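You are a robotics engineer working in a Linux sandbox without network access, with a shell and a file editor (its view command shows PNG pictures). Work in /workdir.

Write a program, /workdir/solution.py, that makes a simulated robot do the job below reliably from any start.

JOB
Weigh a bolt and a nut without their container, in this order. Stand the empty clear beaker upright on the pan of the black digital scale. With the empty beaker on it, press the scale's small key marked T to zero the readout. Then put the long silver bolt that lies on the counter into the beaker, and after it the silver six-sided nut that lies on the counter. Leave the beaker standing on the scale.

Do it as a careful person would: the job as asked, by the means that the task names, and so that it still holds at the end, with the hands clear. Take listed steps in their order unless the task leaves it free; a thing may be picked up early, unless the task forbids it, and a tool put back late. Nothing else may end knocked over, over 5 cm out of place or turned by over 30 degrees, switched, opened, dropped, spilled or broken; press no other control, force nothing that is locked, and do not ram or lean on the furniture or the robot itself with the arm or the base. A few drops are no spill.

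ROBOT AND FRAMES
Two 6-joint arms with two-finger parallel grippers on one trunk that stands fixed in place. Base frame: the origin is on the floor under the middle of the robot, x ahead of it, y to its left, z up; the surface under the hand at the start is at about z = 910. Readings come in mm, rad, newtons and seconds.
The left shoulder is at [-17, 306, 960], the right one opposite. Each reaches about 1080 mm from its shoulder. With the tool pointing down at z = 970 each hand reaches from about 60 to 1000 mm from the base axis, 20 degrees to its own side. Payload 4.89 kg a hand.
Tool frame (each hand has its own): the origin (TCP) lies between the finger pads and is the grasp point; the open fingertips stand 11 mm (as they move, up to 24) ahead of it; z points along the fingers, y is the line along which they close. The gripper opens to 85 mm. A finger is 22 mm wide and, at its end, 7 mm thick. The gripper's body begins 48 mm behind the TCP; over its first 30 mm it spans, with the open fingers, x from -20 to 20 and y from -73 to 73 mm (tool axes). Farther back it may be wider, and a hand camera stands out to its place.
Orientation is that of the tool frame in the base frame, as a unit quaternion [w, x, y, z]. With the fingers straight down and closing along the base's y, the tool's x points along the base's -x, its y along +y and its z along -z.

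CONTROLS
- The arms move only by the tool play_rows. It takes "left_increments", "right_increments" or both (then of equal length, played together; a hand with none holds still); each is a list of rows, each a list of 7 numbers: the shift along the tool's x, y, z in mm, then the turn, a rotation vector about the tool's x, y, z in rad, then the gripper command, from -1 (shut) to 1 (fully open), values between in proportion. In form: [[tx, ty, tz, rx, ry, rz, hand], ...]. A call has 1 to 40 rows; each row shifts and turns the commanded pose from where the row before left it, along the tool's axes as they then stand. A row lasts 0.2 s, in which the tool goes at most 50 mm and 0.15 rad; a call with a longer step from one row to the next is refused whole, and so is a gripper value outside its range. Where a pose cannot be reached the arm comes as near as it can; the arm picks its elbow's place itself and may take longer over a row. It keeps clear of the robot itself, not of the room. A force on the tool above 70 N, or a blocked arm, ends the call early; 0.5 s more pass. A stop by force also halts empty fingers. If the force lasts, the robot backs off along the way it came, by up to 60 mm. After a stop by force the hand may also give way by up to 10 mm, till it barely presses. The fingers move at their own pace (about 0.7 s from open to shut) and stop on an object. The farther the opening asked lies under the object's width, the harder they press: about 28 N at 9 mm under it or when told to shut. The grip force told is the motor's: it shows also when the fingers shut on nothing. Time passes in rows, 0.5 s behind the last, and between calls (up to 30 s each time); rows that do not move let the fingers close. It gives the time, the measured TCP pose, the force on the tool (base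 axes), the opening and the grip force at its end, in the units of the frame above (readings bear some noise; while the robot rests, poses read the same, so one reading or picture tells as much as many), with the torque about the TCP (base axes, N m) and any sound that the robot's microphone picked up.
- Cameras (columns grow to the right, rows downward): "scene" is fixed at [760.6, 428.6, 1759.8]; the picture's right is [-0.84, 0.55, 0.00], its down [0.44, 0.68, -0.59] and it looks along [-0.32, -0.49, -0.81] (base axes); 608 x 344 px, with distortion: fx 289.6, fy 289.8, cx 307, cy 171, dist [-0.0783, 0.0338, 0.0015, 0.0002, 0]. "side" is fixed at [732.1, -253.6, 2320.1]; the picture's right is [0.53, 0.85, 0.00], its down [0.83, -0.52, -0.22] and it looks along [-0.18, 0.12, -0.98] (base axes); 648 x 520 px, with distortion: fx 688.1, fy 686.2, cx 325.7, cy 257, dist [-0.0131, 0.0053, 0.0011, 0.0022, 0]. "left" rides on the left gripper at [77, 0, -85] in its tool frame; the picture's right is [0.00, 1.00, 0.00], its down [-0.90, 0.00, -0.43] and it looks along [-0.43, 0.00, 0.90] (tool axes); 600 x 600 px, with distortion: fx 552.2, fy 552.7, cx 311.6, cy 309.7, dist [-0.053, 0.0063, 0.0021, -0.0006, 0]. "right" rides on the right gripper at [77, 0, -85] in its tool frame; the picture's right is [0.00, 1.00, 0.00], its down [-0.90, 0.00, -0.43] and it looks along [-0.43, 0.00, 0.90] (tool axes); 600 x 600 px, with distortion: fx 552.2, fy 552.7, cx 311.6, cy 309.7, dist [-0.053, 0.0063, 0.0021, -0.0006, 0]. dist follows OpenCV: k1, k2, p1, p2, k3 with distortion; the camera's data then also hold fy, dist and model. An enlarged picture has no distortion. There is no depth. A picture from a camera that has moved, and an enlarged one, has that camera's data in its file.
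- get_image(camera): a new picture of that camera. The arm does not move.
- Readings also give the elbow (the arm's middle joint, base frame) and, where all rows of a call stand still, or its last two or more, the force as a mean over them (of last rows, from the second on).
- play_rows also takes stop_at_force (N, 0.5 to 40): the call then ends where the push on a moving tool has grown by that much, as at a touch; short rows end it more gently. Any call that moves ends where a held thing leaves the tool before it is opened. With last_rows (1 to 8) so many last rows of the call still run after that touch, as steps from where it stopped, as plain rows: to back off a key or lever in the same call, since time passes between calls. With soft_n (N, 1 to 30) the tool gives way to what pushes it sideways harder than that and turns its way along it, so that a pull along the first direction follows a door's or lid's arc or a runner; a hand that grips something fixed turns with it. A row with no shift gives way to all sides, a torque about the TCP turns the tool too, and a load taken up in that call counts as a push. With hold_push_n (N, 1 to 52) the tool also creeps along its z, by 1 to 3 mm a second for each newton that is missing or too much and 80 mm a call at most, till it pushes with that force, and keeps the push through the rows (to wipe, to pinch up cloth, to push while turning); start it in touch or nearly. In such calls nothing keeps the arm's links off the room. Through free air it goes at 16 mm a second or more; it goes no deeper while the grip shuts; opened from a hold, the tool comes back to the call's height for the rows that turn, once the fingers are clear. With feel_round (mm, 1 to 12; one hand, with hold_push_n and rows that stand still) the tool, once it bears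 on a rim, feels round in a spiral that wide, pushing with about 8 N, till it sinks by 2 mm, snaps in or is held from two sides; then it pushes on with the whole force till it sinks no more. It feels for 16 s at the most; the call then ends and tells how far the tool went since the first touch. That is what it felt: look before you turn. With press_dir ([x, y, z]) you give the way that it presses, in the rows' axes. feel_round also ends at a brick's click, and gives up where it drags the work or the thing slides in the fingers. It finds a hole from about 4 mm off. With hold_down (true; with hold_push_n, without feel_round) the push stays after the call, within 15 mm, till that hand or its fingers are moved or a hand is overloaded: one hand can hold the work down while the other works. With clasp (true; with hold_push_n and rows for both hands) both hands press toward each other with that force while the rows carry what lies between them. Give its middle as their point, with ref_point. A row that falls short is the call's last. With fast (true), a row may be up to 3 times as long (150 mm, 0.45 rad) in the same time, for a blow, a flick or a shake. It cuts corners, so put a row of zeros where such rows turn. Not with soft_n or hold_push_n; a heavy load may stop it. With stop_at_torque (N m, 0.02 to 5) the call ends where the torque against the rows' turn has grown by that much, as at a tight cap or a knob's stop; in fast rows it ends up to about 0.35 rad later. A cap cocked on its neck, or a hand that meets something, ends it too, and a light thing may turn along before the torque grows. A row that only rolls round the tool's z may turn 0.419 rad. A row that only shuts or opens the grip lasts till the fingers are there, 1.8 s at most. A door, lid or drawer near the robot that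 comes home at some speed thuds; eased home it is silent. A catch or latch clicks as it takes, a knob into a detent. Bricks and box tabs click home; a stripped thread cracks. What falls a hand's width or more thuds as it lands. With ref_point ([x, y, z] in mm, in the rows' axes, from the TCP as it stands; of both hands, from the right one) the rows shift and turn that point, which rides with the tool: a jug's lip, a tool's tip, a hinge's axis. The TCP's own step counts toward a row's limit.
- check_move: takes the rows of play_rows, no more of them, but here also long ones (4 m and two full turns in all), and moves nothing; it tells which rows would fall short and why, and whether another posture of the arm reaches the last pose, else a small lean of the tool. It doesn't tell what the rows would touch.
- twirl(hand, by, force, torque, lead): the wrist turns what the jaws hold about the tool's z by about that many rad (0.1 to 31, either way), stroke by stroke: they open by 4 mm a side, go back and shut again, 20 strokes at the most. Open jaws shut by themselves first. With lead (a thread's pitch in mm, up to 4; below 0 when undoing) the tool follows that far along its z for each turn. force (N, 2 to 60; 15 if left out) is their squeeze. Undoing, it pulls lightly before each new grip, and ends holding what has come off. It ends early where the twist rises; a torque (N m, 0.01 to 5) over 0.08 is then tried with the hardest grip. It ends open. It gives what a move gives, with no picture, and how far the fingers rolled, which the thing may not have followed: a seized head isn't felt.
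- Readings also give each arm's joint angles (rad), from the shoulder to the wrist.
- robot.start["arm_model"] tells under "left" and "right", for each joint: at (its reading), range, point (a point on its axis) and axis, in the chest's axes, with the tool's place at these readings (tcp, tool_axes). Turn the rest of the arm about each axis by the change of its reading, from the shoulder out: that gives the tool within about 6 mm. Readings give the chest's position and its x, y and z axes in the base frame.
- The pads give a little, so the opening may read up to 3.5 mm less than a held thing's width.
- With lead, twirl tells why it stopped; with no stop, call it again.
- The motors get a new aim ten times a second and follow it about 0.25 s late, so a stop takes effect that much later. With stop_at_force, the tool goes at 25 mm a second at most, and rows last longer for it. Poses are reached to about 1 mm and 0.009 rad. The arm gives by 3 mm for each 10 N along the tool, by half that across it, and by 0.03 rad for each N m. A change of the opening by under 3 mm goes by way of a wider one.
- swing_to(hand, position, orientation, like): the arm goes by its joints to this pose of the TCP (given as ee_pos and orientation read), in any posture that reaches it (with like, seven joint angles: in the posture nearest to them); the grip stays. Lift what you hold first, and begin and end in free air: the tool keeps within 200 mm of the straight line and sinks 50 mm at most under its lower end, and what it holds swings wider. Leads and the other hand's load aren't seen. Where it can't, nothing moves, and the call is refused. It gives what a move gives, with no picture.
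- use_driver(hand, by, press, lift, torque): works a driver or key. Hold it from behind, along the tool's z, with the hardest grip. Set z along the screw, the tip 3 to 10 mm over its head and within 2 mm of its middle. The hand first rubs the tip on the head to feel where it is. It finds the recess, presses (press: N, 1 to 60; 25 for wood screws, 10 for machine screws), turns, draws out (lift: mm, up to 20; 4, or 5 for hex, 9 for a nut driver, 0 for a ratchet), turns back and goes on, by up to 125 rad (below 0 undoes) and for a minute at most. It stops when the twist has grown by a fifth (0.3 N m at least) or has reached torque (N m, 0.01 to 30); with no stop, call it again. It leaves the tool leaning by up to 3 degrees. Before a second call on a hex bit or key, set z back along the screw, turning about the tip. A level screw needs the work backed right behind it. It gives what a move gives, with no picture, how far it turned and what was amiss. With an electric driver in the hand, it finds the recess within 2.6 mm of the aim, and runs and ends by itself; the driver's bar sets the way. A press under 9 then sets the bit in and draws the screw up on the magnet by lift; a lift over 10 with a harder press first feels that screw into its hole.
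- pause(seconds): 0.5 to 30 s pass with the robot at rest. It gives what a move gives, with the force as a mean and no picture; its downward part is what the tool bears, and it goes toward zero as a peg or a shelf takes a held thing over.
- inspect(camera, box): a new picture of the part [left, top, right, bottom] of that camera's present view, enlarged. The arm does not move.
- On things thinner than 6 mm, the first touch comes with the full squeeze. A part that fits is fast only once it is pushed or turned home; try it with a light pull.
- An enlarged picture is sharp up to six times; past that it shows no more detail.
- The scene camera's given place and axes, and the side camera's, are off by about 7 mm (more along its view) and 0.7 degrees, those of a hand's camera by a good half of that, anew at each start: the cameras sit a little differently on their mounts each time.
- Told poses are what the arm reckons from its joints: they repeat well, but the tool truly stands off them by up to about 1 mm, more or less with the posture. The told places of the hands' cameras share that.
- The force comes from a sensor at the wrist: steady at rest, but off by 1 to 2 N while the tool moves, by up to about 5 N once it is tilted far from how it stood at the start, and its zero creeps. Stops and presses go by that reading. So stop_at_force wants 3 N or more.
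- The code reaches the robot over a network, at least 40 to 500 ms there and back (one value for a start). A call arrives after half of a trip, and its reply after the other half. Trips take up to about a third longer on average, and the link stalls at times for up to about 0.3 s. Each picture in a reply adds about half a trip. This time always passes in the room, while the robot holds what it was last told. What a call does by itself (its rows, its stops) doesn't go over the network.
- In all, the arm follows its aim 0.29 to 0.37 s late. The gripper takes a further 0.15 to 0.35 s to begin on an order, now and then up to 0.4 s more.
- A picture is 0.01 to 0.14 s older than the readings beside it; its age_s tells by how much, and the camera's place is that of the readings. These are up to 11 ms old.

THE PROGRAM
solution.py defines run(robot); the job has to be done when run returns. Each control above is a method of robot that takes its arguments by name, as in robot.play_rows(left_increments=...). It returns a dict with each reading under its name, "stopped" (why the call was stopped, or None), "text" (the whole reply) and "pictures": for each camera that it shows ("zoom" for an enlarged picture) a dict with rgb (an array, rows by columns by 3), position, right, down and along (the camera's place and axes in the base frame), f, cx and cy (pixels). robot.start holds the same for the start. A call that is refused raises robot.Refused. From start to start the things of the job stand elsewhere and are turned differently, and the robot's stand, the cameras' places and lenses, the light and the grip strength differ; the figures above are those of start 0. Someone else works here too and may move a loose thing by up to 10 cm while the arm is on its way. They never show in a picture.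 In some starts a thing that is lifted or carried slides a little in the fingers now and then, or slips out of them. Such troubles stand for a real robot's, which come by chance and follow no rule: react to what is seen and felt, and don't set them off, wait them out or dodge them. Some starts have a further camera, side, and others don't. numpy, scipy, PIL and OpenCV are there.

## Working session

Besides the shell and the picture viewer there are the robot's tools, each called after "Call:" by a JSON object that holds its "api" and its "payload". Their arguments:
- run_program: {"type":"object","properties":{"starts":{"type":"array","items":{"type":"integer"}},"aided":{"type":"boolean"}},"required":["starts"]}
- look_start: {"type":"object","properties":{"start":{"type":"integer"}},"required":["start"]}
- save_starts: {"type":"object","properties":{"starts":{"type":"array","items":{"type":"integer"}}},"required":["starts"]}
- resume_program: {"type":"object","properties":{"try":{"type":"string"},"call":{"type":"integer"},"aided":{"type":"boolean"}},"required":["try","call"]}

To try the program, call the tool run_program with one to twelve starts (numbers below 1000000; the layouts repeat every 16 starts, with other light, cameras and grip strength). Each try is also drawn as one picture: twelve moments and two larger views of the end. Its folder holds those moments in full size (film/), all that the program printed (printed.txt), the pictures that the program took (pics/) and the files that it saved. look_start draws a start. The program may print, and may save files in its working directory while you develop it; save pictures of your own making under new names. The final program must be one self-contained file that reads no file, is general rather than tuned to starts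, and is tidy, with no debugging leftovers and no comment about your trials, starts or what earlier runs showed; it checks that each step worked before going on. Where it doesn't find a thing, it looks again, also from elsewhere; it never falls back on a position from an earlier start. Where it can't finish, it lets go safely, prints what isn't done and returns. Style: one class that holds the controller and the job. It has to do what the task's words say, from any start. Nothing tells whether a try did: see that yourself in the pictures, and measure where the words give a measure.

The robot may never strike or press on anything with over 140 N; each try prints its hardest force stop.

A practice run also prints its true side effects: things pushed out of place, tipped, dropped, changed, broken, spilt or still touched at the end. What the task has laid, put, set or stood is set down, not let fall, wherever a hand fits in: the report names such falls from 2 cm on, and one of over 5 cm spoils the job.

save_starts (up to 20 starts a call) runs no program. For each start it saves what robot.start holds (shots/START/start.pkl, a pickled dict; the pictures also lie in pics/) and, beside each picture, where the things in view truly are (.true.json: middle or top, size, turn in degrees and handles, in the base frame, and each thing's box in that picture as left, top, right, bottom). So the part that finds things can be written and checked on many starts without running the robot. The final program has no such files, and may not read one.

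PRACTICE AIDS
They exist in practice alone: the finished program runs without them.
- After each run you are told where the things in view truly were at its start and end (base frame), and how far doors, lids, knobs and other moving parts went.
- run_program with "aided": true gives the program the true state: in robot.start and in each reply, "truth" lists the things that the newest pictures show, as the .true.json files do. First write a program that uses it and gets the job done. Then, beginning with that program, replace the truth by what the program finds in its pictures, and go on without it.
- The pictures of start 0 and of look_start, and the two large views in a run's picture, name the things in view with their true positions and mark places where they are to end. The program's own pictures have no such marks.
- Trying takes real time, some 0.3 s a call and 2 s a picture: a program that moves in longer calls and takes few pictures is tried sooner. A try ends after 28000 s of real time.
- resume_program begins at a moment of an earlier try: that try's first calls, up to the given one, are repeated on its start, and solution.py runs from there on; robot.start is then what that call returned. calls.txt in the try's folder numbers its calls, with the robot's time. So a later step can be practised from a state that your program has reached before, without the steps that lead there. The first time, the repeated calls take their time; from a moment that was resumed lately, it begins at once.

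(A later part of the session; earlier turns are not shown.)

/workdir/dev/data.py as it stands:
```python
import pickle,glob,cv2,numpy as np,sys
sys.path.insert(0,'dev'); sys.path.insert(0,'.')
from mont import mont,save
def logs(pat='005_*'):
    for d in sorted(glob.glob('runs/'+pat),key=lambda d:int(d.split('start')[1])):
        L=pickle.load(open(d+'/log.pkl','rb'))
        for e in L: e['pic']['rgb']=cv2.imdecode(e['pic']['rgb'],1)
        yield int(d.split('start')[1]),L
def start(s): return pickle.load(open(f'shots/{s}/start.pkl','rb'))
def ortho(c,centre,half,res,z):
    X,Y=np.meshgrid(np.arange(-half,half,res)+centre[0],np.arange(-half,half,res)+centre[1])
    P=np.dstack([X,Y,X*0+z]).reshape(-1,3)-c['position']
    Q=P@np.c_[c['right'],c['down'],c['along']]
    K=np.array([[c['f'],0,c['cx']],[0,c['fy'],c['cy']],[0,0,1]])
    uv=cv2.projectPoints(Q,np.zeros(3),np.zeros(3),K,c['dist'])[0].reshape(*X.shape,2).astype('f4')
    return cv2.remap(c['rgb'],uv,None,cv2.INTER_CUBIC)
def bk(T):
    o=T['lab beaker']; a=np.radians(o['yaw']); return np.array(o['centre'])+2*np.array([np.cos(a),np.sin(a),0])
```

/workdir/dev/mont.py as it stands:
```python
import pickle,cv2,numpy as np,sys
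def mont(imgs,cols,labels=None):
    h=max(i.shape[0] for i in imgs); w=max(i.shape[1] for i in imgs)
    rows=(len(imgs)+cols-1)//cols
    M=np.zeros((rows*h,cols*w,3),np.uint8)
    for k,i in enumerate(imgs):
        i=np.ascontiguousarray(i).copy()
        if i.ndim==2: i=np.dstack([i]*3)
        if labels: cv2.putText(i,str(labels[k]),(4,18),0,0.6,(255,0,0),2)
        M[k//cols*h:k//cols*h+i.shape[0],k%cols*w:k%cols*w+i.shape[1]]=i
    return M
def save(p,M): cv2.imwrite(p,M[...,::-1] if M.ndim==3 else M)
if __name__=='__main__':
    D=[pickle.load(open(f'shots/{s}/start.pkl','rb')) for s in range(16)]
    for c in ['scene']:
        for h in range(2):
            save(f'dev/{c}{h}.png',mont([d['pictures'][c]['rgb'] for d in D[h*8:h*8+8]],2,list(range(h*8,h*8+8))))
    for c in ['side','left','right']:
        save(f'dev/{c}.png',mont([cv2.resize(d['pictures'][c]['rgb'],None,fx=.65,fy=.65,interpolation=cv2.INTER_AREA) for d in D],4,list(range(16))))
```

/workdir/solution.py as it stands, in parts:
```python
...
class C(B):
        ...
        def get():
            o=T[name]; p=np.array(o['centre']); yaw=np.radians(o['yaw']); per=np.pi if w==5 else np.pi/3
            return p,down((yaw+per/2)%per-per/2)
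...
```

View /workdir/dev/m.png

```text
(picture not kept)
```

```bash
cd /workdir && cat > dev/per.py <<'E'
import cv2
import numpy as np
from scipy import ndimage, optimize
from scipy.spatial.transform import Rotation

HANDS = ("left", "right")
COUNTER = 910.0
SCALE_TOP = COUNTER + 18.0
SCALE_MIDDLE, SCALE_HALF = np.array([86.0, 0.0]), np.array([110.0, 85.0])
READOUT_HALF = np.array([13.0, 30.0])
PAN_MIDDLE, PAN_HALF = np.array([104.0, 0.0]), np.array([70.0, 73.0])
KEY = np.array([0.0, -55.0])
BEAKER_RADIUS, BEAKER_HEIGHT = 35.0, 95.0
RIM_RADIUS, RIM_HEIGHT = 34.4, 93.8


class Job:
    def __init__(self):
        self.mount = {}

    @staticmethod
    def turn(angle):
        return np.array([[np.cos(angle), -np.sin(angle)], [np.sin(angle), np.cos(angle)]])

    @staticmethod
    def wrap(angle, period=2 * np.pi):
        return (angle + period / 2) % period - period / 2

    @staticmethod
    def tip_ahead(gap):
        return np.sqrt(57.5 ** 2 - (gap / 2 - 5.7) ** 2) - 33.3

    def make_view(self, camera, picture, pose=None, gap=None):
        lens = np.array([[picture["f"], 0, picture["cx"]], [0, picture.get("fy", picture["f"]), picture["cy"]], [0, 0, 1.0]])
        rgb = cv2.undistort(np.asarray(picture["rgb"], np.uint8), lens, np.array(picture.get("dist", [0] * 5), float))
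        axes = np.column_stack([picture["right"], picture["down"], picture["along"]])
        return dict(camera=camera, rgb=rgb, lens=lens, axes=axes, place=np.array(picture["position"], float), pose=pose, gap=gap)

    def projection(self, view, mount=None):
        mount = self.mount.get(view["camera"], np.zeros(6)) if mount is None else mount
        axes = view["axes"] @ Rotation.from_rotvec(mount[3:]).as_matrix()
        place = view["place"] + view["axes"] @ mount[:3]
        return view["lens"] @ axes.T @ np.column_stack([np.eye(3), -place])

    def to_pixels(self, view, points):
        matrix = self.projection(view)
        seen = np.asarray(points) @ matrix[:, :3].T + matrix[:, 3]
        return seen[..., :2] / np.maximum(seen[..., 2:], 1.0)

    def plane(self, view, z, mount=None):
        return self.projection(view, mount) @ np.array([[1, 0, 0], [0, 1, 0], [0, 0, z], [0, 0, 1.0]])

    def to_plane(self, view, pixels, z, mount=None):
        points = np.column_stack([pixels, np.ones(len(pixels))]) @ np.linalg.inv(self.plane(view, z, mount)).T
        return points[:, :2] / points[:, 2:]

    def grid(self, middle, half, cell, yaw=0.0):
        count = np.round(np.broadcast_to(half, 2) / cell).astype(int)
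        frame = np.eye(3)
        frame[:2, :2] = self.turn(yaw) * cell
        frame[:2, 2] = np.asarray(middle)[:2] - frame[:2, :2] @ count
        return frame, tuple(int(n) for n in 2 * count + 1)

    @staticmethod
    def on_grid(grid, cells):
        return np.asarray(cells, float) @ grid[0][:2, :2].T + grid[0][:2, 2]

    def flatten(self, view, grid, z, image=None):
        image, border = (view["rgb"], cv2.BORDER_REPLICATE) if image is None else (image, cv2.BORDER_CONSTANT)
        return cv2.warpPerspective(image, self.plane(view, z) @ grid[0], grid[1], flags=cv2.INTER_LINEAR | cv2.WARP_INVERSE_MAP, borderMode=border)

    def unhidden(self, view):
        mask = np.full(view["rgb"].shape[:2], 255, np.uint8)
        if view["camera"] in HANDS:
            (place, axes), inner, tip = view["pose"], view["gap"] / 2, self.tip_ahead(view["gap"])
            slack = 2.0 if view["camera"] in self.mount else 7.0
            for side in (-1, 1):
                for thick, wide, front, back in ((11, 14, 0, 40), (20, 40, 38, 70)):
                    box = [(x, side * y, z) for x in (-thick - slack, thick + slack) for y in (inner - slack, inner + wide + slack) for z in (tip - front + slack, tip - back)]
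                    pixels = self.to_pixels(view, place + np.array(box) @ axes.T)
                    cv2.fillConvexPoly(mask, cv2.convexHull(pixels.astype(np.int32)), 0)
        return mask

    def seen(self, view, grid, z):
        return self.flatten(view, grid, z, self.unhidden(view)) > 250

    @staticmethod
    def lightness(rgb):
        return np.log(rgb.mean(axis=2, dtype=np.float32) + 10)

    @staticmethod
    def disc(radius):
        return cv2.getStructuringElement(cv2.MORPH_ELLIPSE, (2 * int(round(radius)) + 1,) * 2)

    @staticmethod
    def outside_box(points, half, corner=0.0):
        over = np.abs(points) - half + corner
        return np.linalg.norm(np.maximum(over, 0), axis=-1) + np.minimum(over.max(axis=-1), 0) - corner

    def spot_scale(self, view):
        grid = self.grid((650, 0), (480, 800), 4.0)
        light = self.lightness(self.flatten(view, grid, SCALE_TOP))
        seen = self.seen(view, grid, SCALE_TOP)
        cells = np.dstack(np.meshgrid(*[np.arange(-38, 39) * 4.0] * 2))
        best = (0, None)
        for yaw in np.radians(np.arange(-180, 180, 5)):
            local = cells @ self.turn(yaw)
            edge = self.outside_box(local, SCALE_HALF, 18.0)
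            readout = self.outside_box(local + SCALE_MIDDLE, READOUT_HALF)
            def mean(zone, image=light):
                return cv2.filter2D(image, -1, (zone / zone.sum()).astype(np.float32))
            outline = mean((edge > 6) & (edge < 22)) - mean((edge < 0) & (edge > -12))
            window = mean(readout < -2) - mean((readout > 2) & (readout < 10))
            score = np.sqrt(np.maximum(outline, 0) * np.maximum(window, 0))
            spread = np.sqrt(np.maximum(mean((edge > 10) & (edge < 22), light ** 2) - mean((edge > 10) & (edge < 22)) ** 2, 0))
            score = (score - spread) * (mean(edge < 0, seen.astype(np.float32)) > 0.8)
            _, top, _, cell = cv2.minMaxLoc(score)
            if top > best[0]:
                best = (top, np.append(self.on_grid(grid, cell) - self.turn(yaw) @ SCALE_MIDDLE, yaw))
        return best

    def find_readout(self, view, near):
        cell = 0.3
        grid = self.grid(near, 130, cell)
        rgb = cv2.GaussianBlur(self.flatten(view, grid, SCALE_TOP), (0, 0), 1)
        grey, seen = rgb.mean(axis=2, dtype=np.float32), self.seen(view, grid, SCALE_TOP)
        if seen.mean() < 0.1:
            return None
        level = np.percentile(grey[seen], (8, 92)).mean()
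        light = cv2.morphologyEx(np.uint8((grey > level) & seen), cv2.MORPH_OPEN, self.disc(1))
        outlines = cv2.findContours(light, cv2.RETR_LIST, cv2.CHAIN_APPROX_NONE)[0]
        boxes = [cv2.minAreaRect(outline) for outline in outlines]
        for outline, (middle, size, angle) in zip(outlines, boxes):
            if np.abs(np.sort(size) * cell / 2 / READOUT_HALF - 1).max() > 0.15 or cv2.contourArea(cv2.convexHull(outline)) < 0.88 * np.prod(size):
                continue
            middle = self.on_grid(grid, middle)
            for yaw in np.radians(angle + (90 if size[0] > size[1] else 0) + np.array([0, 180])):
                for mark, extent, _ in boxes:
                    key = self.on_grid(grid, mark)
                    if 5 < max(extent) * cell < 15 and np.linalg.norm(key - middle - self.turn(yaw) @ KEY) < 6:
                        corners = self.on_grid(grid, cv2.boxPoints(cv2.minAreaRect(outline)))
                        return dict(middle=middle, yaw=self.wrap(yaw), key=key, size=np.sort(size) * cell, ext=np.array(extent)*cell)
E
cat > dev/t1.py <<'E'
from data import *
from per import *
import json,time
np.set_printoptions(precision=2,suppress=True,linewidth=200)
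J=Job()
for s in range(16):
    d=start(s); T={t['name']:t for t in json.load(open(f'shots/{s}/pics/000_scene.true.json'))['things']}
    k=np.array(T['kitchen scale tare button']['centre'][:2])+[0,55]
    t=time.time()
    sc,p=J.spot_scale(J.make_view('scene',d['pictures']['scene']))
    print(s,round(sc,2),p[:2]-k,p[2].round(2),round(time.time()-t,1))
for s,L in logs():
    if s>4: break
    for e in L:
        if e['tag']=='calib':
            k=np.array(e['truth']['kitchen scale tare button']['centre'][:2])+[0,55]
            r=J.find_readout(J.make_view(e['cam'],e['pic'],e['pose'],e['w']),k)
            print(s,e['cam'],r and (r['middle']-k,r['yaw'].round(3),r['key']-r['middle'],r['size'],r['ext']))
E
python3 dev/t1.py
```

```text
0 0.76 [14. -6.] 0.0 2.3
1 0.5 [6. 1.] 0.0 2.4
2 0.5 [-6.67 30.5 ] 0.09 2.4
3 0.78 [ 10. -11.] 0.0 2.4
4 0.71 [ 2. -1.] 0.0 2.3
5 0.81 [10.  5.] 0.0 2.4
6 0.47 [6. 0.] 0.0 2.4
7 0.68 [-2.  8.] 0.0 2.3
8 0.77 [-16.  30.] 0.0 2.3
9 0.68 [6. 9.] 0.0 2.3
10 0.8 [ 7. -8.] 0.0 2.2
11 0.33 [ 10. -16.] 0.0 2.4
12 0.43 [-2. -5.] 0.0 2.4
13 0.3 [-10.  18.] 0.0 2.3
14 0.66 [10. -9.] 0.0 2.6
15 0.73 [-12.67  10.5 ] 0.09 2.4
0 right (array([-6.2 ,  5.07]), np.float64(-0.007), array([  0.5 , -57.72]), array([24.8 , 61.89]), array([8.1, 9.6]))
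0 right (array([-0.3 , -6.15]), np.float64(0.0), array([  0.45, -55.65]), array([24.6, 61.5]), array([7.8, 9.3]))
0 right (array([-7.8 , -2.85]), np.float64(0.0), array([  0.9 , -56.25]), array([24.6, 61.5]), array([7.8, 9.6]))
0 left (array([-1.05, -3.15]), np.float64(0.0), array([  0.9 , -56.55]), array([24.3, 60.3]), array([7.8, 9.3]))
0 left (array([3.45, 2.4 ]), np.float64(0.0), array([  0.6, -54.6]), array([24.3, 60.6]), array([7.8, 9.3]))
0 left (array([ 3.45, -1.65]), np.float64(0.0), array([  1.35, -55.35]), array([24.3, 60.3]), array([7.8, 9.6]))
2 right (array([1.5, 3.3]), np.float64(0.0), array([  0.56, -56.89]), array([24.6, 61.2]), array([8.12, 9.56]))
2 right (array([-3.15, -0.15]), np.float64(0.0), array([  0.45, -55.5 ]), array([24.3, 61.5]), array([8.1, 9.6]))
2 right (array([-1.65,  3.15]), np.float64(0.0), array([  1.54, -54.8 ]), array([24.3, 60.9]), array([ 7.69, 10.08]))
2 left (array([2.7 , 2.55]), np.float64(0.0), array([  0.54, -55.75]), array([24. , 59.7]), array([7.84, 9.48]))
2 left (array([-3.9 ,  0.15]), np.float64(0.0), array([  0.45, -54.  ]), array([24. , 59.7]), array([7.5, 9.3]))
2 left (array([-1.65,  3.3 ]), np.float64(0.0), array([  0.84, -54.7 ]), array([23.7, 60. ]), array([7.84, 9.82]))
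3 right (array([0.69, 0.15]), np.float64(-0.006), array([  0.36, -54.75]), array([23.58, 58.64]), array([7.8, 9.3]))
3 right (array([0.17, 0.91]), np.float64(-0.008), array([  0.25, -52.72]), array([23.6 , 58.96]), array([7.54, 9.24]))
3 right (array([1.95, 1.05]), np.float64(0.0), array([  0.6 , -54.15]), array([23.7, 59.1]), array([7.8, 9.3]))
3 left (array([2.1, 0.9]), np.float64(0.0), array([  0.87, -55.9 ]), array([24. , 59.4]), array([9.54, 8.14]))
3 left (array([-1.2 ,  1.35]), np.float64(0.0), array([  0.75, -53.85]), array([24. , 59.7]), array([7.8, 9.3]))
3 left (array([0.3, 2.4]), np.float64(0.0), array([  1.35, -54.75]), array([24., 60.]), array([8.1, 9.9]))
4 right (array([ 3.37, -1.31]), np.float64(-0.005), array([  0.53, -54.64]), array([23.58, 58.54]), array([7.5, 9. ]))
4 right (array([-1.8,  0.6]), np.float64(0.0), array([  0.3 , -52.65]), array([23.4, 58.2]), array([7.5, 9. ]))
4 right (array([1.95, 0.9 ]), np.float64(0.0), array([  0.9 , -53.85]), array([23.7, 58.8]), array([7.5, 9.3]))
4 left (array([ 0.24, -2.36]), np.float64(-0.01), array([ -0.01, -56.86]), array([24.69, 61.22]), array([7.82, 9.5 ]))
4 left (array([0.23, 1.34]), np.float64(-0.011), array([  0.22, -55.04]), array([24.62, 61.07]), array([7.8, 9.3]))
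4 left (array([ 0.51, -0.47]), np.float64(-0.008), array([  0.39, -55.78]), array([24.67, 61.04]), array([8.1, 9.6]))
```

Call:
{"api": "save_starts", "payload": {"starts": [16,17,18,19,20,21,22,23,24,25,26,27,28,29,30,31,32,33,34,35]}}

```text
shots/16: start.pkl, pics/000_scene.true.json, pics/000_right.true.json, pics/000_left.true.json, pics/000_side.true.json
shots/17: start.pkl, pics/000_scene.true.json, pics/000_right.true.json, pics/000_left.true.json, pics/000_side.true.json
shots/18: start.pkl, pics/000_scene.true.json, pics/000_right.true.json, pics/000_left.true.json, pics/000_side.true.json
shots/19: start.pkl, pics/000_scene.true.json, pics/000_right.true.json, pics/000_left.true.json, pics/000_side.true.json
shots/20: start.pkl, pics/000_scene.true.json, pics/000_right.true.json, pics/000_left.true.json, pics/000_side.true.json
shots/21: start.pkl, pics/000_scene.true.json, pics/000_right.true.json, pics/000_left.true.json, pics/000_side.true.json
shots/22: start.pkl, pics/000_scene.true.json, pics/000_right.true.json, pics/000_left.true.json, pics/000_side.true.json
shots/23: start.pkl, pics/000_scene.true.json, pics/000_right.true.json, pics/000_left.true.json, pics/000_side.true.json
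shots/24: start.pkl, pics/000_scene.true.json, pics/000_right.true.json, pics/000_left.true.json, pics/000_side.true.json
shots/25: start.pkl, pics/000_scene.true.json, pics/000_right.true.json, pics/000_left.true.json, pics/000_side.true.json
shots/26: start.pkl, pics/000_scene.true.json, pics/000_right.true.json, pics/000_left.true.json, pics/000_side.true.json
shots/27: start.pkl, pics/000_scene.true.json, pics/000_right.true.json, pics/000_left.true.json, pics/000_side.true.json
shots/28: start.pkl, pics/000_scene.true.json, pics/000_right.true.json, pics/000_left.true.json, pics/000_side.true.json
shots/29: start.pkl, pics/000_scene.true.json, pics/000_right.true.json, pics/000_left.true.json, pics/000_side.true.json
shots/30: start.pkl, pics/000_scene.true.json, pics/000_right.true.json, pics/000_left.true.json, pics/000_side.true.json
shots/31: start.pkl, pics/000_scene.true.json, pics/000_right.true.json, pics/000_left.true.json, pics/000_side.true.json
shots/32: start.pkl, pics/000_scene.true.json, pics/000_right.true.json, pics/000_left.true.json, pics/000_side.true.json
shots/33: start.pkl, pics/000_scene.true.json, pics/000_right.true.json, pics/000_left.true.json, pics/000_side.true.json
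shots/34: start.pkl, pics/000_scene.true.json, pics/000_right.true.json, pics/000_left.true.json, pics/000_side.true.json
shots/35: start.pkl, pics/000_scene.true.json, pics/000_right.true.json, pics/000_left.true.json, pics/000_side.true.json
```

```bash
cd /workdir && python3 - <<'E'
s=open('dev/per.py').read()
s=s.replace('READOUT_HALF = np.array([13.0, 30.0])','READOUT_HALF = np.array([12.0, 30.0])').replace('KEY = np.array([0.0, -55.0])','KEY = np.array([0.5, -55.0])\nMARKS = np.vstack([READOUT_HALF * [(-1, -1), (-1, 1), (1, 1), (1, -1)], KEY])')
i=s.index("                        corners = self.on_grid(grid, cv2.boxPoints")
s=s[:i]+'''                        corners = self.on_grid(grid, cv2.boxPoints(cv2.minAreaRect(outline)))
                        wanted = middle + MARKS[:4] @ self.turn(yaw).T
                        order = np.linalg.norm(wanted[:, None] - corners, axis=2).argmin(axis=1)
                        marks = np.column_stack([np.vstack([corners[order], key]), np.full(5, SCALE_TOP)])
                        return np.append(middle, self.wrap(yaw)), self.to_pixels(view, marks)
        return None

    def fit_mount(self, sightings):
        def misfit(guess):
            marks = guess[6:8] + MARKS @ self.turn(guess[8]).T
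            errors = [guess[:3] / 5, guess[3:6] / 0.008]
            for view, (_, pixels) in sightings:
                off = np.vstack([self.to_plane(view, pixels[:4], SCALE_TOP, guess[:6]), self.to_plane(view, pixels[4:], SCALE_TOP + 2, guess[:6])]) - marks
                errors += [off.mean(axis=0) / 0.5, (off - off.mean(axis=0)).ravel() / 0.3]
            return np.concatenate(errors)
        fit = optimize.least_squares(misfit, np.append(np.zeros(6), sightings[0][1][0]), x_scale=[1, 1, 1, .01, .01, .01, 1, 1, .01])
        return fit.x[:6], fit.x[6:], np.abs(fit.fun).max()

    def find_rim(self, view, near, reach, z, cell=0.5):
        grid = self.grid(near, np.add(reach, 50), cell)
        light = cv2.GaussianBlur(self.lightness(self.flatten(view, grid, z)), (0, 0), max(0.4 / cell, 0.6))
        seen = np.float32(self.seen(view, grid, z))
        dark = np.minimum(cv2.morphologyEx(light, cv2.MORPH_BLACKHAT, self.disc(2.5 / cell)) / 0.25, 1)
        span = np.arange(-round(42 / cell), round(42 / cell) + 1) * cell
        off = np.hypot(*np.meshgrid(span, span)) - RIM_RADIUS
        means = []
        for band in (np.exp(-(np.abs(off) - 4) ** 2), np.exp(-(off / 0.9) ** 2)):
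            band = np.float32(band / band.sum())
            means.append(cv2.filter2D(dark * seen, -1, band) / np.maximum(cv2.filter2D(seen, -1, band), 0.35))
        edge = round(50 / cell)
        _, score, _, best = cv2.minMaxLoc((means[1] - means[0])[edge:-edge, edge:-edge])
        middle = np.add(best, edge)
        angles, side = np.radians(np.arange(0, 360, 3))[:, None], np.radians(np.arange(-12, 13, 2))
        def along(radius):
            return ndimage.map_coordinates(dark * seen, [middle[1] + radius / cell * np.sin(angles + side), middle[0] + radius / cell * np.cos(angles + side)], order=1).mean(axis=1)
        spout = angles[np.argmax(along(RIM_RADIUS + 4.2 - 9 * np.abs(side)) - 0.5 * along(RIM_RADIUS)), 0]
        return dict(place=self.on_grid(grid, middle), score=score, spout=spout)
'''
open('dev/per.py','w').write(s)
E
cat >> dev/data.py <<'E'
def prep(J,L):
    for e in L: e['view']=J.make_view(e['cam'],e['pic'],e['pose'],e['w'])
    out=[]
    for h in ('left','right'):
        S=[]
        for e in L:
            if e['tag']=='calib' and e['cam']==h:
                o=e['truth']['kitchen scale pan']; k=np.array(o['top'][:2])+J.turn(np.radians(o['yaw']+90))@[-104,0]
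                r=J.find_readout(e['view'],k)
                if r: S.append((e['view'],r))
        m,p,res=J.fit_mount(S); J.mount[h]=m; J.scale=p; out.append((h,len(S),m,p-np.append(k,0),round(res,2)))
    return out
E
cat > dev/t2.py <<'E'
from data import *
from per import *
np.set_printoptions(precision=1,suppress=True,linewidth=200)
for s,L in logs():
    J=Job()
    for o in prep(J,L): print(s,o[0],o[1],o[2][:3],np.degrees(o[2][3:]),o[3][:2],o[4])
    line=''
    for e in L:
        b=bk(e['truth']); v=e['view']
        if e['tag']=='survey':
            r=J.find_rim(v,(650,e['pose'][0][1]),(350,300),COUNTER+RIM_HEIGHT,1.0)
            line+=f" S{r['score']:.2f}/{np.linalg.norm(r['place']-b[:2]):.0f}"
        elif e['tag'] in('beaker','around','onscale','over5','over13'):
            r=J.find_rim(v,b[:2]+[7,-9],40,b[2]-47.3+RIM_HEIGHT)
            line+=f" {e['tag'][:2]}{r['score']:.2f}{r['place']-b[:2]}{np.degrees(J.wrap(r['spout']-np.radians(e['truth']['lab beaker']['yaw']+180))):.0f}"
    print('   ',line)
E
python3 dev/t2.py
```

```text
0 left 3 [ 2.2 -1.5  0.2] [ 0.3  0.  -0. ] [-0.1  0.7] 0.88
0 right 3 [ 1.8  3.7 10.2] [-0.3  0.3  0.1] [-0.2  0.6] 2.04
     S0.12/765 S0.17/772 S0.83/0 S0.27/235 be0.80[0. 1.]1 be0.76[0.  0.5]1 ar0.70[0.  0.5]19 on0.48[1.  0.5]1 ov0.46[0.5 1. ]7 on0.42[1. 1.]1 ov0.46[0.5 1. ]7 on0.45[0.5 0.5]0
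2 left 3 [-3.6  0.5 -0.8] [-0.2 -0.   0. ] [-0.1 -0.2] 0.85
2 right 3 [-1.8  3.2  5.2] [ 0.4 -0.2 -0.1] [0.2 0.2] 2.74
     S0.12/593 S0.13/904 S0.16/444 S0.81/1 be0.82[1. 0.]1 be0.75[ 1.5 -0.5]1 ar0.69[ 1.5 -0.5]1 on0.43[1.5 0. ]1 ov0.49[ 0.5 -0.5]1 on0.41[ 1. -1.]1 ov0.44[0.5 0. ]1 on0.43[ 0.5 -0.5]1
3 left 3 [-1.6 -0.9 -1.7] [-0.1 -0.1 -0. ] [0.2 0.4] 0.99
3 right 3 [-0.2  0.8 -6.8] [ 0.2 -0.  -0. ] [0.  0.8] 1.73
     S0.15/720 S0.17/682 S0.82/1 S0.89/1 be0.84[0.  0.5]0 be0.81[0.5 0.5]0 ar0.90[-1.  0.]111 on0.47[ 0.5 -0.5]7 ov0.44[ 0.  -0.5]-71 on0.46[0.5 0. ]7 ov0.48[0.5 0. ]7 on0.43[0.5 0. ]-74
4 left 3 [-0.  -2.8  4.1] [-0.1  0.  -0. ] [-0.6 -0.7] 1.23
4 right 3 [-3.9 -1.1 -8.2] [-0.1  0.2  0.2] [ 0.  -1.2] 1.64
     S0.11/290 S0.26/851 S0.13/350 S0.82/2 be0.81[ 0.  -1.5]-1 be0.79[ 0. -2.]-1 ar0.93[-0.5 -2. ]5 on0.53[ 0.5 -1. ]-1 ov0.56[ 0.  -0.5]-175 on0.53[ 0.  -0.5]-1 ov0.56[0. 0.]-175 on0.53[ 0.  -0.5]-1
5 left 3 [ 1.9 -1.3 -4.8] [-0.3  0.3  0.1] [-0.6  0.5] 0.95
5 right 3 [ 2.9  2.3 -7.4] [-0.1  0.1 -0. ] [-0.4  0.5] 1.48
     S0.19/445 S0.26/835 S0.17/420 S0.73/1 be0.82[0. 0.]-3 be0.86[-1.5  1. ]0 ar0.78[0. 0.]-2 on0.02[-10.   19.5]-54 ov0.00[42.5  2.5]-96 on0.01[-12.   21.5]-24 ov0.00[46.  4.]-96 on0.01[-9.5 21. ]-48
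6 left 3 [  1.6  13.6 -14.8] [ 1.6 -0.9 -0.6] [-3.  -0.5] 8.0
6 right 3 [-0.6 -2.6 -3.9] [0.2 0.  0. ] [ 0.6 -0.2] 0.84
     S0.18/652 S0.20/981 S0.88/1 S0.85/0 be0.79[0. 0.]1 be0.83[-0.5 -0.5]-3 ar0.66[-1.5  0. ]6 on0.75[ 0.5 -0.5]2 ov0.43[ 3.  -0.5]-94 on0.46[ 4.  -1.5]-1 ov0.43[3. 0.]-97 on0.47[ 4. -2.]-1
7 left 3 [-1.   0.7  4.5] [ 0.1 -0.1 -0. ] [0.5 1.3] 1.11
7 right 3 [ 0.3  1.7 -0.5] [-0.3  0.3  0.1] [-0.7  0.7] 1.21
     S0.16/529 S0.26/1226 S0.65/2 S0.24/230 be0.68[0.5 1. ]-2 be0.63[0.5 1. ]-32 ar0.81[-0.5  1.5]25 on0.45[0.5 1.5]1 ov0.50[0.5 1.5]-41 on0.48[1.  1.5]1 ov0.54[0.5 1.5]-23 on0.50[1.  1.5]0
8 left 3 [3.9 0.2 1.4] [-0.1  0.2  0. ] [-0.1 -1.3] 0.86
8 right 3 [-2.1  1.4 -1.6] [-0.1 -0.   0. ] [ 0.4 -0.3] 1.4
     S0.12/550 S0.25/1176 S0.81/0 S0.35/1 be0.87[ 0.5 -0.5]-1 be0.83[ 1. -1.]-1 ar0.90[ 0.  -0.5]113 on0.48[ 0. -1.]8 ov0.46[ 0. -2.]5 on0.47[ 0. -2.]-4 ov0.48[ 0.  -2.5]-70 on0.48[ 0. -2.]-1
9 left 3 [-1.3 -1.6 -3. ] [0. 0. 0.] [-0.9 -0.3] 1.08
9 right 3 [-1.4 -2.6  2. ] [-0.2 -0.1 -0. ] [-0.7 -1.2] 1.24
     S0.10/573 S0.19/1264 S0.84/1 S0.28/255 be0.85[-1. -1.]1 be0.81[-0.5 -1. ]1 ar0.66[-1.5 -2. ]61 on0.48[-0.5 -2.5]-4 ov0.47[-0.5 -1. ]65 on0.65[-0.5 -1. ]2 ov0.00[ 33.5 -21. ]62 on0.67[-0.5 -1. ]-6
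10 left 3 [ 4.3 -1.1 -4.9] [-0.1  0.2 -0. ] [-2.2  0.1] 0.99
10 right 3 [-1.3 -0.3 -0.4] [-0.1  0.2  0.1] [-1.6 -0.5] 0.72
     S0.19/547 S0.19/618 S0.25/128 S0.85/2 be0.87[-1.  -0.5]1 be0.83[-1.  -0.5]1 ar0.82[-1.5 -0.5]178 on0.36[-1. -1.]7 ov0.39[-0.5 -0. ]4 on0.47[-1.   0.5]1 ov0.36[-1.  -0.5]6 on0.32[-1.5  0.5]-6
11 left 3 [-3.9  0.9 -6. ] [-0.  -0.   0.1] [-1.  -1.3] 1.22
11 right 3 [-2.7 -0.8  4.9] [-0.4  0.   0.1] [-0.  -0.9] 0.99
     S0.10/555 S0.25/1303 S0.82/2 S0.24/363 be0.88[-0.5 -0.5]4 be0.78[ 0.  -1.5]-2 ar0.46[-1. -2.]46 on0.00[-33. -49.]-152 ov0.00[-33. -49.]-152 on0.00[-33. -49.]-152 ov0.00[-33. -49.]-152 on0.00[-33. -49.]-152
12 left 3 [ 2.4  0.4 10.7] [ 0.2  0.  -0. ] [-0.2 -0.3] 2.13
12 right 3 [ 1.8 -0.9 -2.2] [-0.   0.1  0. ] [ 1.7 -0.7] 0.91
     S0.09/436 S0.29/393 S0.21/642 S0.82/2 be0.83[ 2.  -0.5]0 be0.83[ 2.  -0.5]0 ar0.81[ 1.5 -0.5]-9 on0.49[ 2.5 -0.5]-8 ov0.46[ 0.  -0.5]-2 on0.51[0.5 0. ]10 ov0.49[ 0.  -0.5]-5 on0.50[0.5 0. ]-8
```

```bash
cd /workdir && cat >> dev/per.py <<'E'

    @staticmethod
    def colour(rgb):
        """Lightness, warmth and tint on a log scale, so that shade changes only the first."""
        return np.log(np.float32(rgb) + 10) @ np.float32([[1 / 3, 1, 1], [1 / 3, 0, -1.6], [1 / 3, -1, 0.6]])

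    def classify(self, view):
        colour = self.colour(cv2.medianBlur(view["rgb"], 7))
        unhidden = self.unhidden(view) > 0
        sample = colour[unhidden][::37]
        wood = np.median(sample[sample[:, 0] > np.percentile(sample[:, 0], 90) - 0.45], axis=0)
        return colour - wood
E
cat > dev/a2.py <<'E'
from data import *
from per import *
I=[];lab=[]
for s,L in logs():
    if s not in (2,3,4,6,11): continue
    J=Job(); prep(J,L)
    e=[e for e in L if e['tag']=='survey'][1]
    c=J.classify(e['view'])
    im=e['view']['rgb'].copy(); im[J.unhidden(e['view'])==0,0]=150
    for x in (im,np.clip(128+c[...,0]*150,0,255).astype('u1'),np.clip(128+c[...,1]*400,0,255).astype('u1'),np.clip(128+c[...,2]*1000,0,255).astype('u1')):
        I.append(cv2.resize(x,None,fx=.45,fy=.45,interpolation=cv2.INTER_AREA)); lab.append(s)
save('dev/m.png',mont(I,4,lab))
E
python3 dev/a2.py
```

```text
(no output)
```

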